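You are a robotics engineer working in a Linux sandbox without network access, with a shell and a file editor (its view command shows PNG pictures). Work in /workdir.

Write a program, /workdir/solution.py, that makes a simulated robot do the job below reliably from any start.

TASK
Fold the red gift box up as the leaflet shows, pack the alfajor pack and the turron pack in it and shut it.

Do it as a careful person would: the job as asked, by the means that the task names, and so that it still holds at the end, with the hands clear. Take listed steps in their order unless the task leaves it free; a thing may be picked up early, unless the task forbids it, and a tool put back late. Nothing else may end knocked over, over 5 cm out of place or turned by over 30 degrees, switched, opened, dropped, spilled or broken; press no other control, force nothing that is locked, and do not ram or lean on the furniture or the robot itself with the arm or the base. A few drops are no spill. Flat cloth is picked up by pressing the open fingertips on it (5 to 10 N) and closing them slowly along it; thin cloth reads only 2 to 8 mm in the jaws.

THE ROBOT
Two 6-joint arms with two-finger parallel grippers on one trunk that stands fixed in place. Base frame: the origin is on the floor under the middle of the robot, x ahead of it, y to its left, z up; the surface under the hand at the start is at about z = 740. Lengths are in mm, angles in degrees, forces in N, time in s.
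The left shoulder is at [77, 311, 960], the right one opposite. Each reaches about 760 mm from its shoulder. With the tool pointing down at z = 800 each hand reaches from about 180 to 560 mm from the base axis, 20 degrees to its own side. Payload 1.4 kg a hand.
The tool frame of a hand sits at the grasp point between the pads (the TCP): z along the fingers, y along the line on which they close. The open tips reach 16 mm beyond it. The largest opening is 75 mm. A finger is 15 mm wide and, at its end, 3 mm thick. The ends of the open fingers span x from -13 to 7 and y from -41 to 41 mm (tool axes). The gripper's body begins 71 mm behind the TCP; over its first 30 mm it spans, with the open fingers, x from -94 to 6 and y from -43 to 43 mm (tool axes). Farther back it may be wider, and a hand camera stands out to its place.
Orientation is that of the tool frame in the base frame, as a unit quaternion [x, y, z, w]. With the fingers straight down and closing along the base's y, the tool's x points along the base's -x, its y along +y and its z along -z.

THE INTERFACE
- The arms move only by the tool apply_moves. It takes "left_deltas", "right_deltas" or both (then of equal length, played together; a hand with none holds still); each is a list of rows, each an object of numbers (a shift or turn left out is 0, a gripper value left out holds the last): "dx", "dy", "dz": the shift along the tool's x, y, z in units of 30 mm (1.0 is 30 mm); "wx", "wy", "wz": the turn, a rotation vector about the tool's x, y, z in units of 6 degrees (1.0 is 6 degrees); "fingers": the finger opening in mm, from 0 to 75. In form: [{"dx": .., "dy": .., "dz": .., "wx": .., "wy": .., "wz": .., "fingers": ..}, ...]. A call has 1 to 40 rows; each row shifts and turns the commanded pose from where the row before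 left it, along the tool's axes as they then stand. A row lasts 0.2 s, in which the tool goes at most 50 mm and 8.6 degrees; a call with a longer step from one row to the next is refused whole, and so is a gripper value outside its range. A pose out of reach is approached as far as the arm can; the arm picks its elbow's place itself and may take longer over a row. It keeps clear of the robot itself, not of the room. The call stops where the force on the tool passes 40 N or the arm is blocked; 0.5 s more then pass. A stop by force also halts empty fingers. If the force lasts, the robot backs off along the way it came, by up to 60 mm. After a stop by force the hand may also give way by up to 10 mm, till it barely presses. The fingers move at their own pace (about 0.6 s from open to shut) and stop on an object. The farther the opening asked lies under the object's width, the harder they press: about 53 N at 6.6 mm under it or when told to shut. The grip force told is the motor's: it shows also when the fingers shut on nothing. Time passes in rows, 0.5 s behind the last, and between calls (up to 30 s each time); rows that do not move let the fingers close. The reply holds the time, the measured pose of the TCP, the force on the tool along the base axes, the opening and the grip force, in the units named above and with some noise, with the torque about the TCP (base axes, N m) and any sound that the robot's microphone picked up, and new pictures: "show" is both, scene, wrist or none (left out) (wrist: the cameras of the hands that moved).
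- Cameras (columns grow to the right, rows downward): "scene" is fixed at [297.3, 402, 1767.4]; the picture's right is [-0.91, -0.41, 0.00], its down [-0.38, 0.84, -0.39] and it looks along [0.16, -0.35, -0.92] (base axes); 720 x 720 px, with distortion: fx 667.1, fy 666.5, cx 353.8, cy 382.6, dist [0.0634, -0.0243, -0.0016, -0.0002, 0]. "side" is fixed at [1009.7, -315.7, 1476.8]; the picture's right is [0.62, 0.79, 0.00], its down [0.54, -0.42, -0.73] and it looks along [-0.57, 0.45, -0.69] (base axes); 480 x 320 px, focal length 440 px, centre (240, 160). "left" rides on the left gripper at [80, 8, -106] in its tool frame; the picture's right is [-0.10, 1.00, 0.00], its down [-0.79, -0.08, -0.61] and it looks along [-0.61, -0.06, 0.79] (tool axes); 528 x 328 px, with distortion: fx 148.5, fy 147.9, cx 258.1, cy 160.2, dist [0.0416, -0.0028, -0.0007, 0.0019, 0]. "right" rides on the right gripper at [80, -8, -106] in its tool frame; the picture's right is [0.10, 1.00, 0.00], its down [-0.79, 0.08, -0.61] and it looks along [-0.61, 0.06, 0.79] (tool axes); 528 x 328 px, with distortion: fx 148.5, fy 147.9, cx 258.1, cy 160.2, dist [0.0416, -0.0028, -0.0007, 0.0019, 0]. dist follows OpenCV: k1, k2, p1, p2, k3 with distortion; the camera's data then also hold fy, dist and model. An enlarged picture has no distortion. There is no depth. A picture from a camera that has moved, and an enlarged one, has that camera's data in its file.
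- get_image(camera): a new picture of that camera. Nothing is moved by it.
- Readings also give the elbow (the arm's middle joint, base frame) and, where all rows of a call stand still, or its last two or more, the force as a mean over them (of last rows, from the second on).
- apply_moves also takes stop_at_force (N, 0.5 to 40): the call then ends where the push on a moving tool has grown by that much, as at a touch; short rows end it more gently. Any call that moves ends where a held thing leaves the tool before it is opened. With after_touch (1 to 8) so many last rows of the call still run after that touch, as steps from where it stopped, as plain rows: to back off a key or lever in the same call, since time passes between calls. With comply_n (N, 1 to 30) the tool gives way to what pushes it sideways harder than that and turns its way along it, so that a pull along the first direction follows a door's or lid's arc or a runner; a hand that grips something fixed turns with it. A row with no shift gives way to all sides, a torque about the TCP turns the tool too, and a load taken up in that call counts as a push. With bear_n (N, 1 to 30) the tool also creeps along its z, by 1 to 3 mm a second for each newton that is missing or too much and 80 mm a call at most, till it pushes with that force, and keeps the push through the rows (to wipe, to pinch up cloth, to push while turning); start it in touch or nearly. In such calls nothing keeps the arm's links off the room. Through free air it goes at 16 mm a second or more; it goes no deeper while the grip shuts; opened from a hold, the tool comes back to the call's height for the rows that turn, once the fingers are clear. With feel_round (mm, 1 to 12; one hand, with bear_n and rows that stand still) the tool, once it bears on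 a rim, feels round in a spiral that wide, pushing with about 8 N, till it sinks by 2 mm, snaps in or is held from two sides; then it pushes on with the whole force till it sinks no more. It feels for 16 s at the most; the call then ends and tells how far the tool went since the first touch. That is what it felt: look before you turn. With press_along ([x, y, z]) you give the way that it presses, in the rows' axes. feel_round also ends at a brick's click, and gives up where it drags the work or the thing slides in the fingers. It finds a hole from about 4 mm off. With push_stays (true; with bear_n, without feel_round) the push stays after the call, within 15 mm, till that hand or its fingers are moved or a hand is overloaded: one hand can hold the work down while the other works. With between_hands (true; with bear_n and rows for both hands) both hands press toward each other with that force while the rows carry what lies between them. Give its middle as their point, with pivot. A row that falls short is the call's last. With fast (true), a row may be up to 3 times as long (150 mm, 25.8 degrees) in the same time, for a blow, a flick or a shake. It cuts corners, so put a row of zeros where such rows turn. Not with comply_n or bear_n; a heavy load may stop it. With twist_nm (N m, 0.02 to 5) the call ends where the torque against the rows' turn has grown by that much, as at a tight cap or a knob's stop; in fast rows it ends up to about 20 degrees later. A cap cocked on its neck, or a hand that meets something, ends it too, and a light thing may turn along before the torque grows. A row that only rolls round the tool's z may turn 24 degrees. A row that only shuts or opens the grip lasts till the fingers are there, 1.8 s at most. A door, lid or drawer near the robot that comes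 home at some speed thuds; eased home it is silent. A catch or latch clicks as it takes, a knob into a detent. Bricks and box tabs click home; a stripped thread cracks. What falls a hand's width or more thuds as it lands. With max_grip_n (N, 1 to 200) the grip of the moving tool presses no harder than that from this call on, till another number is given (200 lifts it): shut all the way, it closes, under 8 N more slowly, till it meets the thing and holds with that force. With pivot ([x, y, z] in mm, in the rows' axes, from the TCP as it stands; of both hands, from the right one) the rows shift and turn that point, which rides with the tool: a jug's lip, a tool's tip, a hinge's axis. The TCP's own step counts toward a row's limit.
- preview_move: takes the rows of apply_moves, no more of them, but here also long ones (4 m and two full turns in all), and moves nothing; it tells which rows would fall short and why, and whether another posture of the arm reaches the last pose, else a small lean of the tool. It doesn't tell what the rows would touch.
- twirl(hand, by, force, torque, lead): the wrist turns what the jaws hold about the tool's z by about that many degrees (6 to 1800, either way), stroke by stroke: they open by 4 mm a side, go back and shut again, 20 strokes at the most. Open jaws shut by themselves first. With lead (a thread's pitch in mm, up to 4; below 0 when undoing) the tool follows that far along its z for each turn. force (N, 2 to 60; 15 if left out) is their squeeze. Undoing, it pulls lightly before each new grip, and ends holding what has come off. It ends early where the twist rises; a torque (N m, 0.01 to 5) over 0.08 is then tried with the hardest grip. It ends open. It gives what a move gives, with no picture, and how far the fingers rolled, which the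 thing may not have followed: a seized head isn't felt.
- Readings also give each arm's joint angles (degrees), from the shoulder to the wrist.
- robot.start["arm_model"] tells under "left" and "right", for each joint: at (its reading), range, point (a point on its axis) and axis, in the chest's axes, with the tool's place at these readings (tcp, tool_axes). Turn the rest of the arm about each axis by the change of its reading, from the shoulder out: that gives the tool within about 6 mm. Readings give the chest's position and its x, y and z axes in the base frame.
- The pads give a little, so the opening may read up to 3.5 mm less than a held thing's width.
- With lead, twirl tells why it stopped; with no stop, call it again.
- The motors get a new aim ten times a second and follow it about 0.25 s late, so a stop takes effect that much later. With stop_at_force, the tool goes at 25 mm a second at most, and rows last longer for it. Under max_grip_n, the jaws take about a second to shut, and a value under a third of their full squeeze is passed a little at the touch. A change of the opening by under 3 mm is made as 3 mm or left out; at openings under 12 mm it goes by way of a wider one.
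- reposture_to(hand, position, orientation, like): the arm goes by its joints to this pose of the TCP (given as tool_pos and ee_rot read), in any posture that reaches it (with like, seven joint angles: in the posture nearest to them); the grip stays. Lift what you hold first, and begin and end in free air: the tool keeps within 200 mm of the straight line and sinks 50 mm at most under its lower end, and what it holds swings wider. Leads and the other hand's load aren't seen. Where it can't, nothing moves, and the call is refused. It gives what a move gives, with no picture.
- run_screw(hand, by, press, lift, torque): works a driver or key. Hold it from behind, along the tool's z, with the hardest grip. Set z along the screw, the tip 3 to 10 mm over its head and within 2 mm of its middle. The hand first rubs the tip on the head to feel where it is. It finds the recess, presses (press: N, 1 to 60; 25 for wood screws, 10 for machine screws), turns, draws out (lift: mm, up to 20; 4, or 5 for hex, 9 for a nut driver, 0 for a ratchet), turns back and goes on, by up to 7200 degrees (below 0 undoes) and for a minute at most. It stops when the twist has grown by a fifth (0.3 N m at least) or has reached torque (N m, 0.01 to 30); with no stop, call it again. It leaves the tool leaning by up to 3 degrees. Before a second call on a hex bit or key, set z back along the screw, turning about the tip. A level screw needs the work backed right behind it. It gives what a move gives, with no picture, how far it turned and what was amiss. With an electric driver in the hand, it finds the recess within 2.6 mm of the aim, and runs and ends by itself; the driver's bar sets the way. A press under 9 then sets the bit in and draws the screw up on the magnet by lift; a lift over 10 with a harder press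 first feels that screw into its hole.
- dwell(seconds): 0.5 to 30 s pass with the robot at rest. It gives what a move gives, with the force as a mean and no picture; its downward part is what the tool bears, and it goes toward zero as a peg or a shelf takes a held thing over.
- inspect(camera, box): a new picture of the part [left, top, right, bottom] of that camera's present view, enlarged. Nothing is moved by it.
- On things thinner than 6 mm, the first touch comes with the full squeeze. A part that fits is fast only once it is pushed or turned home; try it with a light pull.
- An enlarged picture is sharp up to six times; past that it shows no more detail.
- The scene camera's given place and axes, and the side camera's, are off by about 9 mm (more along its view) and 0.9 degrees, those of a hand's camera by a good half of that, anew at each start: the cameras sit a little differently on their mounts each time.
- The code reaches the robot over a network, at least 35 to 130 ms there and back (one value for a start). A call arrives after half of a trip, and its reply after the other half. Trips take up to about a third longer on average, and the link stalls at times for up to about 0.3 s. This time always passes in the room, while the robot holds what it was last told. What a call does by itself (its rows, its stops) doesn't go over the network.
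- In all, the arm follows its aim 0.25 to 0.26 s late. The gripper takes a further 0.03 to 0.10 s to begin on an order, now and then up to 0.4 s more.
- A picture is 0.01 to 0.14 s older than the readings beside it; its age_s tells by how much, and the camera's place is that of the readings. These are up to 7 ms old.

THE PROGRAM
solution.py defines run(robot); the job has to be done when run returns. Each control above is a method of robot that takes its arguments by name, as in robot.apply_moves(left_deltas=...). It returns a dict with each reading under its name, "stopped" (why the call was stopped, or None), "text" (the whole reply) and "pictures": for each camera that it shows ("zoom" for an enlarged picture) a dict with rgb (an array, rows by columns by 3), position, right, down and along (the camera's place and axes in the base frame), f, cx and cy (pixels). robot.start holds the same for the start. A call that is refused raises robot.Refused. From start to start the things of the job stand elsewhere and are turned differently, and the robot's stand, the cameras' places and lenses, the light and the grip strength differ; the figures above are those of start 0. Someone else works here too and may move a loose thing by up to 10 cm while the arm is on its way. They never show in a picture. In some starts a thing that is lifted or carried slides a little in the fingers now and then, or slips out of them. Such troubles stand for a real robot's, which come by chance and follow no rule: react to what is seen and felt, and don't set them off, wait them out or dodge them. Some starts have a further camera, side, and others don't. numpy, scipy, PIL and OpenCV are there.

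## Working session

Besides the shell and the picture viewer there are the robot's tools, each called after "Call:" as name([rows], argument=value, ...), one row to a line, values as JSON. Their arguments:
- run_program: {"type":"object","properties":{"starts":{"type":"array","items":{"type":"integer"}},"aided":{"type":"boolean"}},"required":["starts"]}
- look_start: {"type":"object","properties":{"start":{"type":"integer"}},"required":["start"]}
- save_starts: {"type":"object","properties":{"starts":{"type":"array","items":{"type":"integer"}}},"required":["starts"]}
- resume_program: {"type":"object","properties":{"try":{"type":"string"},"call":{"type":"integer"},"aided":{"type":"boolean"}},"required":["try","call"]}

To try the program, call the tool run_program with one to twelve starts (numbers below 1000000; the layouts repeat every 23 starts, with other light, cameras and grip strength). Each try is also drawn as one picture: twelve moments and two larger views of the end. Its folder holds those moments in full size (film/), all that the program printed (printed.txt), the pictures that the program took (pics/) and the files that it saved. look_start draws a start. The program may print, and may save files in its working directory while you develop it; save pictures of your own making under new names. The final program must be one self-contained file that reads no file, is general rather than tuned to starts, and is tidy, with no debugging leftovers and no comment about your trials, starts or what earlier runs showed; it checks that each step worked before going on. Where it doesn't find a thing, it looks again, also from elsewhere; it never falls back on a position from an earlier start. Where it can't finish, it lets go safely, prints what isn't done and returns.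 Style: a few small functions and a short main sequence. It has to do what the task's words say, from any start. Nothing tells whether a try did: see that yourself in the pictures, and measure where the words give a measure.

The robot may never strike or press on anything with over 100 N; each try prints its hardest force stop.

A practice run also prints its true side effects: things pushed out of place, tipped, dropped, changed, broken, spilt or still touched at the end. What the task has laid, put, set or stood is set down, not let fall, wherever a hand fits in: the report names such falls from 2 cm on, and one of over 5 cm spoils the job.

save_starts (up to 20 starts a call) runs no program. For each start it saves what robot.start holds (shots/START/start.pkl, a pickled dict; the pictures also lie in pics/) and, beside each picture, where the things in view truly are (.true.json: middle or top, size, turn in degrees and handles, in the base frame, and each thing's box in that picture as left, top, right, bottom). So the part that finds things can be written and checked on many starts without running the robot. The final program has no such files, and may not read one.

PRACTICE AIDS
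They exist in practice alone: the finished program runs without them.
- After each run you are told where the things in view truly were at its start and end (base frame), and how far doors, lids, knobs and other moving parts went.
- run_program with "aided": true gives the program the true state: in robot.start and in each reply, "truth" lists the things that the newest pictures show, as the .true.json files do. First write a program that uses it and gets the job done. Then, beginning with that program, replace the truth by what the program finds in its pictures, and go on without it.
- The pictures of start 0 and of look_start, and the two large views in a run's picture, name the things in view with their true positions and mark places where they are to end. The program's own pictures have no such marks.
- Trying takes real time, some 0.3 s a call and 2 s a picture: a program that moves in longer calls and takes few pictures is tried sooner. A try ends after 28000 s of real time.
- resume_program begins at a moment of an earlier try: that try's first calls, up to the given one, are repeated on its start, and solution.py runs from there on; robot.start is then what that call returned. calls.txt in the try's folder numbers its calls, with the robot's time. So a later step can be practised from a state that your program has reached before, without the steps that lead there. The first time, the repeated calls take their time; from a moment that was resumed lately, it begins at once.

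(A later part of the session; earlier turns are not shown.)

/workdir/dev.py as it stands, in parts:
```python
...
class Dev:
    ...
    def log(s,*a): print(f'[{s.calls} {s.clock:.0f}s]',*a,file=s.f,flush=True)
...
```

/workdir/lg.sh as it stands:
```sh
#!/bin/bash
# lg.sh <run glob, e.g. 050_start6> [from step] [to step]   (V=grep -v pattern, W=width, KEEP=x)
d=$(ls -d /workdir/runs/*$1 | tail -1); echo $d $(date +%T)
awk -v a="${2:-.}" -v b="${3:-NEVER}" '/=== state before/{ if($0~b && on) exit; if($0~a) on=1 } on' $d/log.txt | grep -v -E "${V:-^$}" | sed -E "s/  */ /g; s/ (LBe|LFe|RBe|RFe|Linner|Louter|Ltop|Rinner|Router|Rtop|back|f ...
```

Call:
run_program(starts=[1,11,4,3,2,22,15,13], aided=true)

```text
start 1: the program ran to its end; ended at 633 s after 357 calls; force stops 1, the hardest at 40 N; side effects: none; picture: runs/056_start1/film.png
truly, at the start (base frame, mm): red gift box middle [376.0, 114.0, 741.0], turned 145.0 degrees; alfajor pack middle [403.0, -330.0, 758.0], turned 36.0 degrees; red gift box inside top [374.0, 110.0, 743.0], turned 145.0 degrees; turron pack middle [351.0, -257.0, 758.0], turned 36.0 degrees; red gift box back wall middle [324.0, 38.0, 741.0], turned to -0.0 degrees (shut 90.0, open 0.0); red gift box right back ear middle [229.0, 106.0, 741.0], turned to 0.0 degrees (shut 90.0, open 0.0); red gift box right outer wall middle [273.0, 186.0, 741.0], turned to -0.0 degrees (shut 90.0, open 0.0); red gift box lid middle [272.0, -35.0, 741.0], turned to -0.0 degrees (shut 90.0, open 0.0); red gift box front wall middle [428.0, 188.0, 741.0], turned to 0.0 degrees (shut 90.0, open 0.0); red gift box right wall top middle [243.0, 206.0, 741.0], turned to 0.0 degrees (shut 90.0, open 0.0); red gift box left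 back ear middle [420.0, -27.0, 741.0], turned to 0.0 degrees (shut 90.0, open 0.0); red gift box right lid wing middle [185.0, 25.0, 741.0], turned to 0.0 degrees (shut 90.0, open 0.0); red gift box left outer wall middle [479.0, 41.0, 741.0], turned to -0.0 degrees (shut 90.0, open 0.0); red gift box right front ear middle [333.0, 254.0, 741.0], turned to -0.0 degrees (shut 90.0, open 0.0); red gift box right inner wall middle [215.0, 227.0, 741.0], turned to 0.0 degrees (shut 90.0, open 0.0); red gift box left lid wing middle [359.0, -96.0, 741.0], turned to 0.0 degrees (shut 90.0, open 0.0)
truly, at the end (base frame, mm): red gift box middle [423.0, 64.0, 741.0], turned -87.0 degrees; alfajor pack middle [425.0, 100.0, 753.0], turned 3.0 degrees; red gift box inside top [427.0, 65.0, 743.0], turned -87.0 degrees; turron pack middle [428.0, 35.0, 753.0], turned 2.0 degrees; sweets board middle [377.0, -294.0, 744.0], turned 36.0 degrees; red gift box left wall top middle [417.0, 155.0, 807.0], turned to 81.3 degrees (shut 90.0, open 0.0); red gift box left front ear middle [384.0, 153.0, 773.0], turned to 89.5 degrees (shut 90.0, open 0.0); red gift box left outer wall middle [417.0, 158.0, 774.0], turned to 89.6 degrees (shut 90.0, open 0.0); red gift box left inner wall middle [418.0, 151.0, 776.0], turned to 98.0 degrees (shut 90.0, open 0.0); red gift box left lid wing middle [419.0, 147.0, 780.0], turned to 89.1 degrees (shut 90.0, open 0.0); red gift box left back ear middle [449.0, 156.0, 772.0], turned to 89.5 degrees (shut 90.0, open 0.0)
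truly, parts that move: red gift box back wall turns from 90 (shut) to 0 (open) degrees: -0 at the start, -0.2 to 139.6 on the way, 91.2 at the end; red gift box right back ear turns from 90 (shut) to 0 (open) degrees: 0 at the start, -9.7 to 129.2 on the way, 89.5 at the end; red gift box right outer wall turns from 90 (shut) to 0 (open) degrees: -0 at the start, -0 to 95.2 on the way, 89.7 at the end; red gift box lid turns from 90 (shut) to 0 (open) degrees: -0 at the start, -3 to 91.2 on the way, 91.1 at the end; red gift box front wall turns from 90 (shut) to 0 (open) degrees: 0 at the start, -0.1 to 135.4 on the way, 89.2 at the end; red gift box right wall top turns from 90 (shut) to 0 (open) degrees: 0 at the start, -0.3 to 91 on the way, 79.4 at the end; red gift box left back ear turns from 90 (shut) to 0 (open) degrees: 0 at the start, -9.7 to 134.6 on the way, 89.5 at the end; red gift box right lid wing turns from 90 (shut) to 0 (open) degrees: 0 at the start, -1.5 to 121.8 on the way, 89.1 at the end

start 11: the program ran to its end; ended at 634 s after 362 calls; force stops 1, the hardest at 52 N; side effects: none; picture: runs/056_start11/film.png
truly, at the start (base frame, mm): red gift box middle [354.0, 145.0, 741.0], turned -111.0 degrees; alfajor pack middle [429.0, -187.0, 758.0], turned 105.0 degrees; red gift box inside top [358.0, 143.0, 743.0], turned -111.0 degrees; turron pack middle [342.0, -210.0, 758.0], turned 105.0 degrees; red gift box front wall middle [269.0, 178.0, 741.0], turned to 0.0 degrees (shut 90.0, open 0.0); red gift box right outer wall middle [308.0, 27.0, 741.0], turned to -0.0 degrees (shut 90.0, open 0.0); red gift box right front ear middle [228.0, 69.0, 741.0], turned to -0.0 degrees (shut 90.0, open 0.0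); red gift box right wall top middle [295.0, -6.0, 741.0], turned to 0.0 degrees (shut 90.0, open 0.0); red gift box back wall middle [439.0, 111.0, 741.0], turned to -0.0 degrees (shut 90.0, open 0.0); red gift box right back ear middle [396.0, 4.0, 741.0], turned to 0.0 degrees (shut 90.0, open 0.0); red gift box right inner wall middle [282.0, -39.0, 741.0], turned to 0.0 degrees (shut 90.0, open 0.0); red gift box left front ear middle [312.0, 286.0, 741.0], turned to -0.0 degrees (shut 90.0, open 0.0); red gift box left outer wall middle [400.0, 262.0, 741.0], turned to -0.0 degrees (shut 90.0, open 0.0); red gift box left back ear middle [480.0, 220.0, 741.0], turned to 0.0 degrees (shut 90.0, open 0.0); red gift box left wall top middle [413.0, 296.0, 741.0], turned to 0.0 degrees (shut 90.0, open 0.0); red gift box lid middle [523.0, 79.0, 741.0], turned to -0.0 degrees (shut 90.0, open 0.0)
truly, at the end (base frame, mm): red gift box middle [444.0, 68.0, 741.0], turned -88.0 degrees; alfajor pack middle [445.0, 98.0, 753.0], turned 2.0 degrees; red gift box inside top [448.0, 68.0, 743.0], turned -88.0 degrees; turron pack middle [447.0, 39.0, 753.0], turned 1.0 degrees; sweets board middle [386.0, -198.0, 744.0], turned 105.0 degrees; red gift box left wall top middle [440.0, 158.0, 807.0], turned to 84.6 degrees (shut 90.0, open 0.0); red gift box left front ear middle [407.0, 156.0, 773.0], turned to 89.5 degrees (shut 90.0, open 0.0); red gift box left outer wall middle [440.0, 161.0, 774.0], turned to 89.6 degrees (shut 90.0, open 0.0); red gift box left inner wall middle [440.0, 154.0, 775.0], turned to 94.8 degrees (shut 90.0, open 0.0); red gift box left lid wing middle [441.0, 150.0, 780.0], turned to 89.1 degrees (shut 90.0, open 0.0)
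truly, parts that move: red gift box front wall turns from 90 (shut) to 0 (open) degrees: 0 at the start, 0 to 135.1 on the way, 89.2 at the end; red gift box right outer wall turns from 90 (shut) to 0 (open) degrees: -0 at the start, -0 to 95 on the way, 89.6 at the end; red gift box right front ear turns from 90 (shut) to 0 (open) degrees: -0 at the start, -1.5 to 130.5 on the way, 89.5 at the end; red gift box right wall top turns from 90 (shut) to 0 (open) degrees: 0 at the start, -0.4 to 92.1 on the way, 81.8 at the end; red gift box back wall turns from 90 (shut) to 0 (open) degrees: -0 at the start, -0.1 to 140 on the way, 91.1 at the end; red gift box right back ear turns from 90 (shut) to 0 (open) degrees: 0 at the start, -10.6 to 127.3 on the way, 89.5 at the end; red gift box right inner wall turns from 90 (shut) to 0 (open) degrees: 0 at the start, -0.1 to 111.7 on the way, 97.5 at the end; red gift box left front ear turns from 90 (shut) to 0 (open) degrees: -0 at the start, -1.5 to 135.3 on the way, 89.5 at the end

start 4: the program ran to its end; ended at 585 s after 328 calls; force stops 0; side effects: none; picture: runs/056_start4/film.png
truly, at the start (base frame, mm): red gift box middle [465.0, 211.0, 741.0], turned -8.0 degrees; alfajor pack middle [456.0, -183.0, 758.0], turned 44.0 degrees; red gift box inside top [465.0, 215.0, 743.0], turned -8.0 degrees; turron pack middle [394.0, -119.0, 758.0], turned 44.0 degrees; red gift box left outer wall middle [340.0, 229.0, 741.0], turned to -0.0 degrees (shut 90.0, open 0.0); red gift box left wall top middle [305.0, 234.0, 741.0], turned to -0.0 degrees (shut 90.0, open 0.0); red gift box left inner wall middle [270.0, 240.0, 741.0], turned to -0.0 degrees (shut 90.0, open 0.0); red gift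 box left front ear middle [337.0, 139.0, 741.0], turned to -0.0 degrees (shut 90.0, open 0.0); red gift box left back ear middle [363.0, 317.0, 741.0], turned to 0.0 degrees (shut 90.0, open 0.0); red gift box front wall middle [451.0, 121.0, 741.0], turned to 0.0 degrees (shut 90.0, open 0.0); red gift box back wall middle [478.0, 302.0, 741.0], turned to -0.0 degrees (shut 90.0, open 0.0); red gift box left lid wing middle [386.0, 406.0, 741.0], turned to 0.0 degrees (shut 90.0, open 0.0); red gift box lid middle [491.0, 390.0, 741.0], turned to -0.0 degrees (shut 90.0, open 0.0); red gift box right outer wall middle [589.0, 192.0, 741.0], turned to -0.0 degrees (shut 90.0, open 0.0); red gift box right front ear middle [567.0, 105.0, 741.0], turned to -0.0 degrees (shut 90.0, open 0.0); red gift box right back ear middle [593.0, 283.0, 741.0], turned to 0.0 degrees (shut 90.0, open 0.0)
truly, at the end (base frame, mm): red gift box middle [434.0, 71.0, 741.0], turned -80.0 degrees; alfajor pack middle [430.0, 104.0, 753.0], turned 9.0 degrees; red gift box inside top [438.0, 71.0, 743.0], turned -80.0 degrees; turron pack middle [442.0, 40.0, 753.0], turned 11.0 degrees; sweets board middle [426.0, -151.0, 744.0], turned 44.0 degrees
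truly, parts that move: red gift box left outer wall turns from 90 (shut) to 0 (open) degrees: -0 at the start, -0 to 90.3 on the way, 89.6 at the end; red gift box left wall top turns from 90 (shut) to 0 (open) degrees: -0 at the start, -0.5 to 98.6 on the way, 80.7 at the end; red gift box left inner wall turns from 90 (shut) to 0 (open) degrees: -0 at the start, -0.1 to 111.6 on the way, 98.5 at the end; red gift box left front ear turns from 90 (shut) to 0 (open) degrees: -0 at the start, -2.6 to 134 on the way, 89.5 at the end; red gift box left back ear turns from 90 (shut) to 0 (open) degrees: 0 at the start, -6.6 to 131.4 on the way, 89.5 at the end; red gift box front wall turns from 90 (shut) to 0 (open) degrees: 0 at the start, 0 to 135.8 on the way, 89.2 at the end; red gift box back wall turns from 90 (shut) to 0 (open) degrees: -0 at the start, -0.1 to 138.1 on the way, 91.2 at the end; red gift box left lid wing turns from 90 (shut) to 0 (open) degrees: 0 at the start, -0.2 to 131 on the way, 89.1 at the end

start 3: the program ran to its end; ended at 685 s after 395 calls; force stops 0; side effects: none; picture: runs/056_start3/film.png
truly, at the start (base frame, mm): red gift box middle [480.0, 198.0, 741.0], turned -34.0 degrees; alfajor pack middle [366.0, -137.0, 758.0], turned -51.0 degrees; red gift box inside top [482.0, 202.0, 743.0], turned -34.0 degrees; turron pack middle [436.0, -81.0, 758.0], turned -51.0 degrees; red gift box left front ear middle [333.0, 188.0, 741.0], turned to -0.0 degrees (shut 90.0, open 0.0); red gift box left outer wall middle [375.0, 268.0, 741.0], turned to -0.0 degrees (shut 90.0, open 0.0); red gift box left wall top middle [345.0, 288.0, 741.0], turned to 0.0 degrees (shut 90.0, open 0.0); red gift box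 left inner wall middle [316.0, 308.0, 741.0], turned to 0.0 degrees (shut 90.0, open 0.0); sweets board middle [401.0, -109.0, 744.0], turned -51.0 degrees; red gift box front wall middle [429.0, 122.0, 741.0], turned to 0.0 degrees (shut 90.0, open 0.0); red gift box left back ear middle [433.0, 338.0, 741.0], turned to 0.0 degrees (shut 90.0, open 0.0); red gift box back wall middle [531.0, 275.0, 741.0], turned to -0.0 degrees (shut 90.0, open 0.0); red gift box left lid wing middle [493.0, 409.0, 741.0], turned to 0.0 degrees (shut 90.0, open 0.0); red gift box right front ear middle [527.0, 59.0, 741.0], turned to -0.0 degrees (shut 90.0, open 0.0); red gift box right outer wall middle [585.0, 128.0, 741.0], turned to -0.0 degrees (shut 90.0, open 0.0); red gift box lid middle [581.0, 349.0, 741.0], turned to -0.0 degrees (shut 90.0, open 0.0)
truly, at the end (base frame, mm): red gift box middle [438.0, 122.0, 741.0], turned -81.0 degrees; alfajor pack middle [436.0, 149.0, 753.0], turned 10.0 degrees; red gift box inside top [442.0, 123.0, 743.0], turned -81.0 degrees; turron pack middle [447.0, 91.0, 753.0], turned 10.0 degrees; red gift box left wall top middle [423.0, 211.0, 807.0], turned to 81.9 degrees (shut 90.0, open 0.0); red gift box left front ear middle [391.0, 206.0, 773.0], turned to 89.5 degrees (shut 90.0, open 0.0); red gift box left outer wall middle [422.0, 214.0, 774.0], turned to 89.6 degrees (shut 90.0, open 0.0); red gift box left inner wall middle [424.0, 207.0, 775.0], turned to 97.4 degrees (shut 90.0, open 0.0); red gift box left lid wing middle [425.0, 204.0, 780.0], turned to 89.1 degrees (shut 90.0, open 0.0); red gift box left back ear middle [455.0, 216.0, 772.0], turned to 89.5 degrees (shut 90.0, open 0.0)
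truly, parts that move: red gift box left front ear turns from 90 (shut) to 0 (open) degrees: -0 at the start, -0.2 to 132.9 on the way, 89.5 at the end; red gift box left outer wall turns from 90 (shut) to 0 (open) degrees: -0 at the start, -0 to 90.3 on the way, 89.6 at the end; red gift box left wall top turns from 90 (shut) to 0 (open) degrees: 0 at the start, -0.4 to 98.3 on the way, 81.9 at the end; red gift box left inner wall turns from 90 (shut) to 0 (open) degrees: 0 at the start, -0.1 to 112.5 on the way, 97.4 at the end; red gift box front wall turns from 90 (shut) to 0 (open) degrees: 0 at the start, 0 to 134.2 on the way, 89.6 at the end; red gift box left back ear turns from 90 (shut) to 0 (open) degrees: 0 at the start, -1.3 to 131.1 on the way, 89.5 at the end; red gift box back wall turns from 90 (shut) to 0 (open) degrees: -0 at the start, -0.1 to 134.9 on the way, 90.8 at the end; red gift box left lid wing turns from 90 (shut) to 0 (open) degrees: 0 at the start, -0.6 to 125.3 on the way, 89.1 at the end

start 2: the program ran to its end; ended at 616 s after 363 calls; force stops 0; side effects: none; picture: runs/056_start2/film.png
truly, at the start (base frame, mm): red gift box middle [469.0, 257.0, 741.0], turned -114.0 degrees; alfajor pack middle [450.0, -123.0, 758.0], turned 161.0 degrees; red gift box inside top [473.0, 255.0, 743.0], turned -114.0 degrees; turron pack middle [420.0, -208.0, 758.0], turned 161.0 degrees; red gift box right front ear middle [340.0, 188.0, 741.0], turned to -0.0 degrees (shut 90.0, open 0.0); red gift box right outer wall middle [418.0, 142.0, 741.0], turned to -0.0 degrees (shut 90.0, open 0.0); red gift box right wall top middle [403.0, 109.0, 741.0], turned to 0.0 degrees (shut 90.0, open 0.0); red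 gift box front wall middle [386.0, 294.0, 741.0], turned to 0.0 degrees (shut 90.0, open 0.0); red gift box right inner wall middle [389.0, 77.0, 741.0], turned to 0.0 degrees (shut 90.0, open 0.0); red gift box right back ear middle [504.0, 114.0, 741.0], turned to 0.0 degrees (shut 90.0, open 0.0); red gift box back wall middle [553.0, 219.0, 741.0], turned to -0.0 degrees (shut 90.0, open 0.0); red gift box left front ear middle [435.0, 400.0, 741.0], turned to -0.0 degrees (shut 90.0, open 0.0); red gift box left outer wall middle [521.0, 372.0, 741.0], turned to -0.0 degrees (shut 90.0, open 0.0); red gift box right lid wing middle [592.0, 86.0, 741.0], turned to 0.0 degrees (shut 90.0, open 0.0); red gift box left wall top middle [536.0, 405.0, 741.0], turned to 0.0 degrees (shut 90.0, open 0.0); red gift box left back ear middle [599.0, 326.0, 741.0], turned to 0.0 degrees (shut 90.0, open 0.0)
truly, at the end (base frame, mm): red gift box middle [422.0, 85.0, 741.0], turned -83.0 degrees; alfajor pack middle [421.0, 119.0, 753.0], turned -173.0 degrees; red gift box inside top [426.0, 86.0, 743.0], turned -83.0 degrees; turron pack middle [425.0, 58.0, 753.0], turned -173.0 degrees; red gift box left wall top middle [410.0, 175.0, 807.0], turned to 80.7 degrees (shut 90.0, open 0.0); red gift box left front ear middle [378.0, 171.0, 773.0], turned to 89.5 degrees (shut 90.0, open 0.0); red gift box left outer wall middle [410.0, 178.0, 774.0], turned to 89.6 degrees (shut 90.0, open 0.0); sweets board middle [440.0, -165.0, 744.0], turned 161.0 degrees; red gift box left inner wall middle [411.0, 171.0, 776.0], turned to 98.5 degrees (shut 90.0, open 0.0); red gift box left lid wing middle [412.0, 167.0, 780.0], turned to 89.1 degrees (shut 90.0, open 0.0); red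 gift box left back ear middle [442.0, 179.0, 772.0], turned to 89.5 degrees (shut 90.0, open 0.0)
truly, parts that move: red gift box right front ear turns from 90 (shut) to 0 (open) degrees: -0 at the start, -4.1 to 137.3 on the way, 89.5 at the end; red gift box right outer wall turns from 90 (shut) to 0 (open) degrees: -0 at the start, -0.1 to 94.5 on the way, 89.7 at the end; red gift box right wall top turns from 90 (shut) to 0 (open) degrees: 0 at the start, -0.6 to 90.2 on the way, 79.4 at the end; red gift box front wall turns from 90 (shut) to 0 (open) degrees: 0 at the start, 0 to 136.7 on the way, 89.2 at the end; red gift box right inner wall turns from 90 (shut) to 0 (open) degrees: 0 at the start, 0 to 109.7 on the way, 99.8 at the end; red gift box right back ear turns from 90 (shut) to 0 (open) degrees: 0 at the start, -11.1 to 136 on the way, 89.5 at the end; red gift box back wall turns from 90 (shut) to 0 (open) degrees: -0 at the start, -0.1 to 140.3 on the way, 91.1 at the end; red gift box left front ear turns from 90 (shut) to 0 (open) degrees: -0 at the start, -4.1 to 135.8 on the way, 89.5 at the end

start 22: the program ran to its end; ended at 608 s after 356 calls; force stops 0; side effects: none; picture: runs/056_start22/film.png
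truly, at the start (base frame, mm): red gift box middle [393.0, 79.0, 741.0], turned -51.0 degrees; alfajor pack middle [373.0, -326.0, 758.0], turned -20.0 degrees; red gift box inside top [396.0, 82.0, 743.0], turned -51.0 degrees; turron pack middle [403.0, -242.0, 758.0], turned -20.0 degrees; red gift box left front ear middle [250.0, 112.0, 741.0], turned to -0.0 degrees (shut 90.0, open 0.0); sweets board middle [388.0, -284.0, 744.0], turned -20.0 degrees; red gift box front wall middle [323.0, 21.0, 741.0], turned to 0.0 degrees (shut 90.0, open 0.0); red gift box left outer wall middle [314.0, 177.0, 741.0], turned to -0.0 degrees (shut 90.0, open 0.0); red gift box left wall top middle [291.0, 204.0, 741.0], turned to 0.0 degrees (shut 90.0, open 0.0); red gift box left inner wall middle [269.0, 232.0, 741.0], turned to 0.0 degrees (shut 90.0, open 0.0); red gift box right front ear middle [397.0, -68.0, 741.0], turned to -0.0 degrees (shut 90.0, open 0.0); red gift box left back ear middle [390.0, 226.0, 741.0], turned to 0.0 degrees (shut 90.0, open 0.0); red gift box back wall middle [464.0, 137.0, 741.0], turned to -0.0 degrees (shut 90.0, open 0.0); red gift box right outer wall middle [473.0, -18.0, 741.0], turned to -0.0 degrees (shut 90.0, open 0.0); red gift box right wall top middle [496.0, -46.0, 741.0], turned to 0.0 degrees (shut 90.0, open 0.0); red gift box right inner wall middle [518.0, -73.0, 741.0], turned to 0.0 degrees (shut 90.0, open 0.0)
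truly, at the end (base frame, mm): red gift box middle [418.0, 43.0, 741.0], turned -86.0 degrees; alfajor pack middle [419.0, 74.0, 753.0], turned 3.0 degrees; red gift box inside top [422.0, 43.0, 743.0], turned -86.0 degrees; turron pack middle [423.0, 13.0, 753.0], turned 3.0 degrees; sweets board middle [388.0, -284.0, 744.0], turned -20.0 degrees; red gift box left wall top middle [412.0, 133.0, 807.0], turned to 82.0 degrees (shut 90.0, open 0.0); red gift box left front ear middle [379.0, 131.0, 773.0], turned to 89.5 degrees (shut 90.0, open 0.0); red gift box left outer wall middle [412.0, 136.0, 774.0], turned to 89.6 degrees (shut 90.0, open 0.0); red gift box left inner wall middle [412.0, 129.0, 775.0], turned to 97.3 degrees (shut 90.0, open 0.0); red gift box left lid wing middle [413.0, 125.0, 780.0], turned to 89.1 degrees (shut 90.0, open 0.0); red gift box left back ear middle [444.0, 135.0, 772.0], turned to 89.5 degrees (shut 90.0, open 0.0)
truly, parts that move: red gift box left front ear turns from 90 (shut) to 0 (open) degrees: -0 at the start, -3.4 to 133.5 on the way, 89.5 at the end; red gift box front wall turns from 90 (shut) to 0 (open) degrees: 0 at the start, 0 to 136.2 on the way, 89.2 at the end; red gift box left outer wall turns from 90 (shut) to 0 (open) degrees: -0 at the start, -0 to 90.3 on the way, 89.6 at the end; red gift box left wall top turns from 90 (shut) to 0 (open) degrees: 0 at the start, -0.3 to 98.3 on the way, 82 at the end; red gift box left inner wall turns from 90 (shut) to 0 (open) degrees: 0 at the start, 0 to 111.2 on the way, 97.3 at the end; red gift box right front ear turns from 90 (shut) to 0 (open) degrees: -0 at the start, -3.4 to 130.5 on the way, 89.5 at the end; red gift box left back ear turns from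 90 (shut) to 0 (open) degrees: 0 at the start, -9.4 to 136.6 on the way, 89.5 at the end; red gift box back wall turns from 90 (shut) to 0 (open) degrees: -0 at the start, -0.4 to 139.4 on the way, 91.2 at the end

start 15: the program ran to its end; ended at 374 s after 221 calls; force stops 1, the hardest at 47 N; side effects: none; picture: runs/056_start15/film.png
truly, at the start (base frame, mm): red gift box middle [415.0, 187.0, 741.0], turned -57.0 degrees; alfajor pack middle [351.0, -62.0, 758.0], turned -149.0 degrees; red gift box inside top [418.0, 189.0, 743.0], turned -57.0 degrees; turron pack middle [397.0, -140.0, 758.0], turned -149.0 degrees; red gift box left inner wall middle [308.0, 353.0, 741.0], turned to 0.0 degrees (shut 90.0, open 0.0); red gift box left wall top middle [327.0, 323.0, 741.0], turned to 0.0 degrees (shut 90.0, open 0.0); red gift box left outer wall middle [347.0, 293.0, 741.0], turned to -0.0 degrees (shut 90.0, open 0.0); red gift box left back ear middle [428.0, 334.0, 741.0], turned to 0.0 degrees (shut 90.0, open 0.0); red gift box left front ear middle [276.0, 236.0, 741.0], turned to -0.0 degrees (shut 90.0, open 0.0); red gift box left lid wing middle [510.0, 375.0, 741.0], turned to 0.0 degrees (shut 90.0, open 0.0); sweets board middle [374.0, -101.0, 744.0], turned -149.0 degrees; red gift box back wall middle [492.0, 237.0, 741.0], turned to -0.0 degrees (shut 90.0, open 0.0); red gift box front wall middle [338.0, 138.0, 741.0], turned to 0.0 degrees (shut 90.0, open 0.0)
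truly, at the end (base frame, mm): red gift box middle [460.0, 247.0, 742.0], turned -84.0 degrees; alfajor pack middle [351.0, -62.0, 758.0], turned -149.0 degrees; red gift box inside top [464.0, 248.0, 743.0], turned -84.0 degrees; turron pack middle [397.0, -140.0, 758.0], turned -149.0 degrees; red gift box left front ear middle [391.0, 356.0, 774.0], turned to 17.1 degrees (shut 90.0, open 0.0); red gift box left inner wall middle [440.0, 443.0, 742.0], turned to 0.2 degrees (shut 90.0, open 0.0); red gift box left wall top middle [444.0, 408.0, 742.0], turned to 0.6 degrees (shut 90.0, open 0.0); red gift box left outer wall middle [447.0, 373.0, 742.0], turned to 0.2 degrees (shut 90.0, open 0.0); red gift box front wall middle [395.0, 241.0, 773.0], turned to 78.8 degrees (shut 90.0, open 0.0); red gift box left lid wing middle [551.0, 364.0, 857.0], turned to 0.2 degrees (shut 90.0, open 0.0); red gift box left back ear middle [518.0, 370.0, 771.0], turned to -0.8 degrees (shut 90.0, open 0.0); red gift box lid middle [562.0, 258.0, 856.0], turned to -0.1 degrees (shut 90.0, open 0.0); red gift box tuck flap middle [594.0, 261.0, 936.0], turned to -3.0 degrees (shut 90.0, open 0.0); red gift box back wall middle [531.0, 255.0, 772.0], turned to 69.3 degrees (shut 90.0, open 0.0); red gift box right front ear middle [407.0, 125.0, 772.0], turned to -1.3 degrees (shut 90.0, open 0.0)
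truly, parts that move: red gift box left inner wall turns from 90 (shut) to 0 (open) degrees: 0 at the start, -0.1 to 0.3 on the way, 0.2 at the end; red gift box left wall top turns from 90 (shut) to 0 (open) degrees: 0 at the start, -0.1 to 0.8 on the way, 0.6 at the end; red gift box left outer wall turns from 90 (shut) to 0 (open) degrees: -0 at the start, -0 to 1.1 on the way, 0.2 at the end; red gift box left back ear turns from 90 (shut) to 0 (open) degrees: 0 at the start, -7.1 to 0.2 on the way, -0.8 at the end; red gift box left front ear turns from 90 (shut) to 0 (open) degrees: -0 at the start, -1.6 to 17.1 on the way, 17.1 at the end; red gift box left lid wing turns from 90 (shut) to 0 (open) degrees: 0 at the start, 0 to 0.2 on the way, 0.2 at the end; red gift box back wall turns from 90 (shut) to 0 (open) degrees: -0 at the start, -0.1 to 138.3 on the way, 69.3 at the end; red gift box front wall turns from 90 (shut) to 0 (open) degrees: 0 at the start, 0 to 135.1 on the way, 78.8 at the end
Stopped while fold_left_ears: an ear is not folded in. Not done: fold_left_ears, fold_right_ears, close_right_side, close_left_side, pack_alfajor, pack_turron, fold_flap, fold_wings, lead_wings_in, shut_lid.

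start 13: the program ran to its end; ended at 702 s after 421 calls; force stops 0; side effects: none; picture: runs/056_start13/film.png
truly, at the start (base frame, mm): red gift box middle [387.0, 36.0, 741.0], turned -50.0 degrees; alfajor pack middle [360.0, -260.0, 758.0], turned -177.0 degrees; red gift box inside top [390.0, 38.0, 743.0], turned -50.0 degrees; turron pack middle [365.0, -350.0, 758.0], turned -177.0 degrees; red gift box left front ear middle [243.0, 66.0, 741.0], turned to -0.0 degrees (shut 90.0, open 0.0); red gift box front wall middle [318.0, -24.0, 741.0], turned to 0.0 degrees (shut 90.0, open 0.0); red gift box left outer wall middle [305.0, 131.0, 741.0], turned to -0.0 degrees (shut 90.0, open 0.0); red gift box left wall top middle [282.0, 159.0, 741.0], turned to 0.0 degrees (shut 90.0, open 0.0); red gift box left inner wall middle [259.0, 186.0, 741.0], turned to 0.0 degrees (shut 90.0, open 0.0); red gift box left back ear middle [380.0, 183.0, 741.0], turned to 0.0 degrees (shut 90.0, open 0.0); sweets board middle [362.0, -305.0, 744.0], turned -177.0 degrees; red gift box back wall middle [457.0, 95.0, 741.0], turned to -0.0 degrees (shut 90.0, open 0.0); red gift box right front ear middle [394.0, -111.0, 741.0], turned to -0.0 degrees (shut 90.0, open 0.0); red gift box right outer wall middle [469.0, -60.0, 741.0], turned to -0.0 degrees (shut 90.0, open 0.0); red gift box right wall top middle [492.0, -88.0, 741.0], turned to 0.0 degrees (shut 90.0, open 0.0); red gift box right back ear middle [531.0, 6.0, 741.0], turned to 0.0 degrees (shut 90.0, open 0.0)
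truly, at the end (base frame, mm): red gift box middle [446.0, 55.0, 741.0], turned -88.0 degrees; alfajor pack middle [449.0, 83.0, 753.0], turned -177.0 degrees; red gift box inside top [450.0, 55.0, 743.0], turned -88.0 degrees; turron pack middle [451.0, 23.0, 753.0], turned -180.0 degrees; sweets board middle [362.0, -305.0, 744.0], turned -177.0 degrees; red gift box left wall top middle [443.0, 145.0, 807.0], turned to 84.4 degrees (shut 90.0, open 0.0); red gift box left front ear middle [410.0, 144.0, 773.0], turned to 89.5 degrees (shut 90.0, open 0.0); red gift box left outer wall middle [443.0, 149.0, 774.0], turned to 89.6 degrees (shut 90.0, open 0.0); red gift box left inner wall middle [443.0, 141.0, 775.0], turned to 94.9 degrees (shut 90.0, open 0.0); red gift box left lid wing middle [444.0, 137.0, 780.0], turned to 89.1 degrees (shut 90.0, open 0.0)
truly, parts that move: red gift box left front ear turns from 90 (shut) to 0 (open) degrees: -0 at the start, -1.1 to 136.2 on the way, 89.5 at the end; red gift box front wall turns from 90 (shut) to 0 (open) degrees: 0 at the start, 0 to 134.8 on the way, 89.3 at the end; red gift box left outer wall turns from 90 (shut) to 0 (open) degrees: -0 at the start, -0 to 90.3 on the way, 89.6 at the end; red gift box left wall top turns from 90 (shut) to 0 (open) degrees: 0 at the start, -0.4 to 98.2 on the way, 84.4 at the end; red gift box left inner wall turns from 90 (shut) to 0 (open) degrees: 0 at the start, 0 to 107.8 on the way, 94.9 at the end; red gift box left back ear turns from 90 (shut) to 0 (open) degrees: 0 at the start, -5.4 to 134.8 on the way, 89.5 at the end; red gift box back wall turns from 90 (shut) to 0 (open) degrees: -0 at the start, -0.4 to 137.5 on the way, 91 at the end; red gift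 box right front ear turns from 90 (shut) to 0 (open) degrees: -0 at the start, -1.1 to 132.2 on the way, 89.5 at the end
```

```bash
cd /workdir && cp -r src src_056 && ./ov.sh 056 | cut -c1-900; ls runs/056_start4/film; cat ov.sh
```

```text
056_start1: [3 2s] box [388. 116.] 144 room 192.0 676.0 -171.86278689531318;[47 74s] !! stopped in row 2 (right hand): the force on the tool passed its limit at 40 N;[47 74s] FAILED loosen_front a move was cut short: stopped in row 2 (right hand): the force on the tool passed its limit at 40 N;[357 633s] end;
056_start11: [3 2s] box [348. 144.] -112 room 176.0 664.0 -107.3235767409379;[46 72s] !! stopped in row 5 (left hand): the force on the tool passed its limit at 52 N;[46 72s] FAILED loosen_front a move was cut short: stopped in row 5 (left hand): the force on the tool passed its limit at 52 N;[362 634s] end;
056_start13: [3 2s] box [376. 44.] -48 room 176.0 656.0 -196.2086501952233;[275 452s] FAILED close_left_side the tabs did not click home;[327 544s] !! stopped in row 13 (right hand): the held thing left the tool; ;[327 544s] FAILED pack_turron a move was cut short: stopped in row 13 (right hand): the held thing left the tool; ;[421 702s] end;
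056_start15: [3 2s] box [420. 200.] -56 room 244.0 696.0 27.50301740966794;[50 75s] !! stopped in row 3 (left hand): the force on the tool passed its limit at 47 N;[50 75s] FAILED loosen_front a move was cut short: stopped in row 3 (left hand): the force on the tool passed its limit at 47 N;[152 258s] FAILED fold_left_ears an ear is not folded in;[179 304s] FAILED fold_left_ears an ear is not folded in;[216 366s] FAILED fold_left_ears an ear is not folded in;
056_start2: [3 2s] box [488. 240.] -116 room 296.0 740.0 -65.18218304407829;[207 357s] !! stopped in row 7 (right hand): the held thing left the tool; ;[253 432s] !! stopped in row 1 (right hand): the held thing left the tool; ;[253 432s] FAILED pack_alfajor a move was cut short: stopped in row 1 (right hand): the held thing left the tool; ;[363 616s] end;
056_start22: [3 2s] box [376. 108.] -52 room 160.0 620.0 -140.8323742583737;[356 608s] end;
056_start3: [3 2s] box [476. 176.] -32 room 240.0 724.0 -19.170350613900595;[201 362s] !! stopped in row 8 (right hand): the held thing left the tool; ;[232 420s] !! stopped in row 8 (left hand): the held thing left the tool; ;[363 640s] FAILED shut_lid the lid is not shut;[395 684s] end;
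056_start4: [3 2s] box [464. 208.] -8 room 284.0 720.0 -46.64443161377659;[196 353s] !! stopped in row 8 (right hand): the held thing left the tool; ;[328 585s] end;
00_0s.png
01_63s.png
02_125s.png
03_209s.png
04_304s.png
05_391s.png
06_421s.png
07_447s.png
08_474s.png
09_527s.png
10_555s.png
11_585s.png
#!/bin/bash
# ov.sh <run no>: failures and sounds per start
for d in /workdir/runs/$1*; do echo "${d##*/}: $(grep -E "FAILED|!!| room |before end" $d/log.txt | grep -v "click, click" | sed -E 's/=== state before //; s/ call [0-9]+//; s/ \(the readings.*//; s/the commanded pose.*//; s/  +/ /g' | cut -c1-130 | tr '\n' ';')"; done
```

View /workdir/runs/056_start4/film.png

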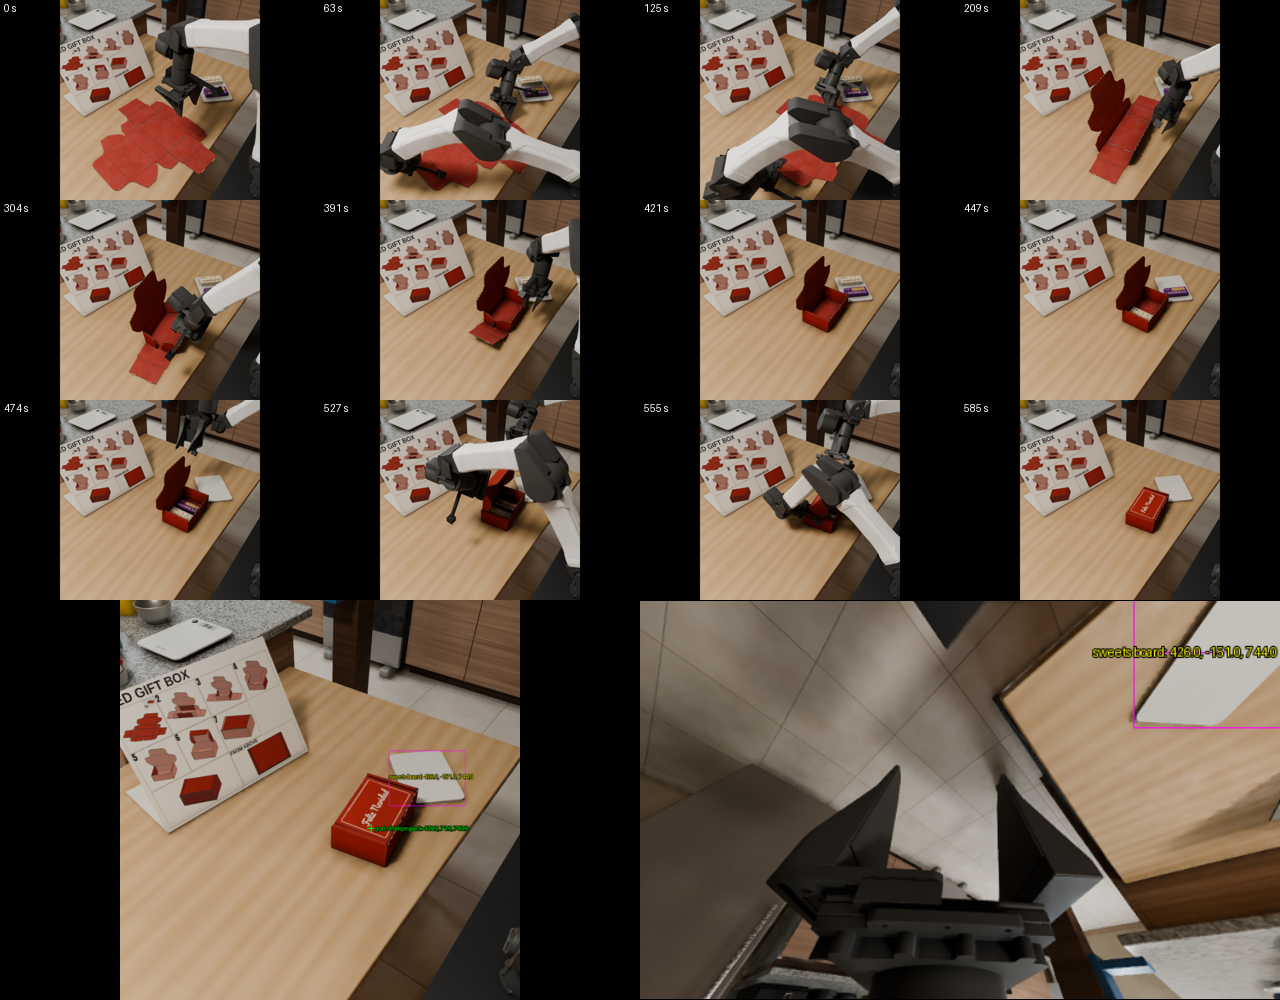

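```bash
cd /workdir && cat > ends.sh <<'E'
#!/bin/bash
for d in /workdir/runs/$1*; do echo "${d##*/}: $(grep truth $d/log.txt | tail -1 | sed -E 's/  +/ /g' | cut -c1-260)"; done
E
chmod +x ends.sh; ./ends.sh 056; for n in 1 11 15; do ./lg.sh 056_start$n loosen_front loosen_flap | sed -n '2,/FAILED/p' | cut -c1-150 | tail -22; done
```

```text
056_start1: [357 633s] truth ([423.0, 64.0, 741.0], -87.0, 0) LBe=90 LFe=90 Linner=98 Lwing=89 Louter=90 Ltop=81
056_start11: [362 634s] truth ([444.0, 68.0, 741.0], -88.0, 0) LFe=90 Linner=95 Lwing=89 Louter=90 Ltop=85
056_start13: [421 702s] truth ([446.0, 55.0, 741.0], -88.0, 0) LFe=90 Linner=95 Lwing=89 Louter=90 Ltop=84
056_start15: [215 363s] truth ([460.0, 247.0, 742.0], -84.0, 0) front=79 LFe=17
056_start2: [363 616s] truth ([422.0, 85.0, 741.0], -83.0, 0) LBe=90 LFe=90 Linner=98 Lwing=89 Louter=90 Ltop=81
056_start22: [356 608s] truth ([418.0, 43.0, 741.0], -86.0, 0) LBe=90 LFe=90 Linner=97 Lwing=89 Louter=90 Ltop=82
056_start3: [395 684s] truth ([438.0, 122.0, 741.0], -81.0, 0) LBe=90 LFe=90 Linner=97 Lwing=89 Louter=90 Ltop=82
056_start4: [326 582s] truth ([434.0, 71.0, 741.0], -80.0, 0) back=91 front=89 Lwing=89 lid=91 RBe=90 RFe=90 Rinner=101 Rwing=89 Router=90 Rtop=79 flap=88
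[38 62s] scene fit [388.1 116.1] 144.0 [169, 169] {}
[39 64s] L tip [238.8 111.2 745.8] off [-2.5 -0.1 1.3] F [0.1 0. -0.2] w 0.0
[39 64s] R tip [544.8 1. 747. ] off [-1.7 0.2 0.3] F [-2.4 -0.8 0.7] w 0.0
[40 64s] L tip [239.8 111.5 744.2] off [-1.4 0.2 -0.3] F [0.2 0. 3.3] w 0.0
[40 64s] R tip [545.5 0.3 745.3] off [-1. -0.5 -1.4] F [1.4 -0.6 3.8] w 0.0
[41 65s] L tip [240.9 111.1 743.8] off [-0.4 -0.2 -0.7] F [1.3 0.1 7.8] w 0.0
[41 65s] R tip [546.5 0.6 747.2] off [-0.1 -0.2 0.5] F [2.4 -0.9 9.4] w 0.0
[42 66s] L tip [240.1 111.1 744.1] off [-1.1 -0.3 -0.4] F [0.3 -0.3 8.1] w 0.0
[42 66s] R tip [544.6 -0.1 744.6] off [-2. -0.9 -2.1] F [-2.1 -2.3 9. ] w 0.0
[42 66s] drop [-1.5, -3.0] [True, True, True]
[43 68s] L tip [283.1 201.3 745.1] off [-2.2 -1. 0.6] F [-1. -3.1 5.8] w 0.0
[43 68s] R tip [564. 32.5 749.3] off [3.6 2.7 2.1] F [2.8 3.4 8.2] w 0.0
[44 70s] L tip [329.6 247.3 744.4] off [-1.2 -0.1 -0.1] F [-3.5 -1. 5. ] w 0.0
[44 70s] R tip [485.7 -38.7 744.4] off [5.2 2. -1.3] F [5.2 0.5 9.8] w 0.0
[45 72s] L tip [390.9 262.4 744.7] off [-2.1 -0.8 0.2] F [-4. 0.1 7.2] w 0.0
[45 72s] R tip [373.1 -60.6 742.8] off [-2.9 0.4 -1.7] F [3.2 -0.2 5.6] w 0.0
[46 73s] L tip [450.2 243.9 744.5] off [-4.4 -1.5 -0.1] F [-3.3 -0.2 5.3] w 0.0
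[46 73s] R tip [282.9 -29.4 742. ] off [7.3 -3.9 -2.5] F [8.5 -3.6 10.4] w 0.0
[47 74s] !! stopped in row 2 (right hand): the force on the tool passed its limit at 40 N (the readings are from after the stop); the commanded pose i
[47 74s] L tip [450.9 240.3 746. ] off [-24.2 10.6 1.2] F [1.5 -0.3 0.9] w 0.0
[47 74s] R tip [278.6 -29.5 743.6] off [35.6 -32. -0.9] F [-0.9 -0.6 0.1] w 0.0
[47 74s] FAILED loosen_front a move was cut short: stopped in row 2 (right hand): the force on the tool passed its limit at 40 N (the readings are fro
[37 60s] L tip [566.6 175.4 774.4] off [1.9 2.4 3.3] F [-0.5 0.3 0.7] w 0.0
[37 60s] R tip [303.9 23.3 776.8] off [3.1 -3.9 7.1] F [-2.2 -1.3 0.4] w 0.0
[38 60s] scene fit [348. 144.] -112.0 [277, 277] {}
[39 62s] L tip [563.8 173.4 746.5] off [-0.9 0.4 0.5] F [-3.8 0.1 1.8] w 0.0
[39 62s] R tip [302.8 27.2 747.6] off [2. 0. 2.9] F [1.1 1.1 -0.9] w 0.0
[40 63s] L tip [564.4 173.6 746.6] off [-0.2 0.7 0.6] F [-2.4 -0.5 4.7] w 0.0
[40 63s] R tip [304. 26.2 740.7] off [3.2 -0.9 -3.9] F [-1.1 -0.6 -0.1] w 0.0
[41 64s] L tip [565.7 174.3 746.5] off [1. 1.3 0.4] F [0.3 1. 8.6] w 0.0
[41 64s] R tip [305.3 26.8 744.3] off [4.5 -0.4 -0.3] F [2.2 -2.3 9. ] w 0.0
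[42 65s] L tip [566.3 174.9 746. ] off [1.7 2. -0.1] F [1.6 1.9 8.8] w 0.0
[42 65s] R tip [306.3 27.2 745. ] off [5.5 0.1 0.4] F [4.6 -1.5 11.9] w 0.0
[42 65s] drop [1.0, -3.7] [False, True, True]
[43 67s] L tip [525.5 262.4 745.6] off [1.2 -2. 0.3] F [3.9 -2.5 6.4] w 0.0
[43 67s] R tip [342.5 24.3 744.5] off [-1.8 1.7 -0.4] F [-0.2 2.5 7. ] w 0.0
[44 69s] L tip [454.4 314.2 745.5] off [6.2 -2.1 1. ] F [6.9 0.9 10.6] w 0.0
[44 69s] R tip [406.9 14.3 744.5] off [-8.8 -2.3 -0.9] F [-6.4 -1.8 7.6] w 0.0
[45 71s] L tip [357.9 324.5 744.3] off [1.7 2.1 -0.2] F [3.7 3.9 10.7] w 0.0
[45 71s] R tip [465.7 40.4 748.1] off [-14.7 -7.3 1.7] F [-1.3 -8.3 13.8] w 0.0
[46 72s] !! stopped in row 5 (left hand): the force on the tool passed its limit at 52 N (the readings are from after the stop); the commanded pose is
[46 72s] L tip [323.7 314.4 743.4] off [49.8 33.4 -1.1] F [1.7 7.6 14.9] w 0.0
[46 72s] R tip [509.1 100.4 749.2] off [-11.1 -6.9 1.9] F [2.9 2.4 1. ] w 0.0
[46 72s] FAILED loosen_front a move was cut short: stopped in row 5 (left hand): the force on the tool passed its limit at 52 N (the readings are from
[42 64s] L tip [615.5 387.9 746.9] off [-0.7 1.3 0.3] F [-2.1 1.6 10.4] w 0.0
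[42 64s] R tip [373. 100.4 746. ] off [-1.5 -2.6 0.1] F [0.8 -1.9 10. ] w 0.0
[42 64s] drop [-1.6, -5.9] [False, True, True]
[43 66s] L tip [616.5 385.6 748.2] off [0.3 -1. 1.6] F [0.4 0.7 0.6] w 0.0
[43 66s] R tip [372.7 103.3 747.5] off [-1.8 0.3 1.6] F [0.3 -0.1 0.2] w 0.0
[44 67s] L tip [617.7 386.1 748.2] off [1.5 -0.5 1.6] F [1.4 1.4 4.3] w 0.0
[44 67s] R tip [373.2 102. 746.3] off [-1.3 -1. 0.4] F [-0.1 -1.3 3.3] w 0.0
[45 67s] L tip [617.3 386.3 745.8] off [1.1 -0.3 -0.9] F [1.3 0. 5.9] w 0.0
[45 67s] R tip [373.8 102.9 746.2] off [-0.7 -0. 0.3] F [0.9 0.1 7.1] w 0.0
[46 68s] L tip [616.4 386.5 745.9] off [0.2 -0.1 -0.7] F [-1.6 0.5 7.7] w 0.0
[46 68s] R tip [374.2 103. 745.9] off [-0.3 0.1 -0. ] F [2. -0.5 8.2] w 0.0
[46 68s] drop [-1.6, -5.2] [True, True, True]
[47 70s] L tip [529.4 457.2 745.6] off [2.6 -1. -0.1] F [2.3 -0.7 7.7] w 0.0
[47 70s] R tip [313.9 148.6 746.3] off [-2.1 -2.2 0.3] F [0.3 4.1 7.7] w 0.0
[48 72s] L tip [430.2 504.4 745.8] off [8. 1.5 1.1] F [5.8 2.7 9.4] w 0.0
[48 72s] R tip [384.8 125.5 746. ] off [-8.6 -5.9 -0.4] F [-2.9 -0.8 9.7] w 0.0
[49 73s] L tip [328.6 506.8 741.8] off [19.3 17.4 -2.8] F [6.9 3.5 9.3] w 0.0
[49 73s] R tip [462. 152.5 747.4] off [-8.2 -0.7 0.1] F [-4. -0.8 7.6] w 0.0
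[50 75s] !! stopped in row 3 (left hand): the force on the tool passed its limit at 47 N (the readings are from after the stop); the commanded pose is
[50 75s] L tip [331. 504.1 745.6] off [21.7 56.5 1. ] F [-3. 5.5 12.1] w 0.0
[50 75s] R tip [465.8 132.7 748. ] off [-4.3 21.3 1.1] F [-0.1 -1.1 0.8] w 0.0
[50 75s] FAILED loosen_front a move was cut short: stopped in row 3 (left hand): the force on the tool passed its limit at 47 N (the readings are from
```

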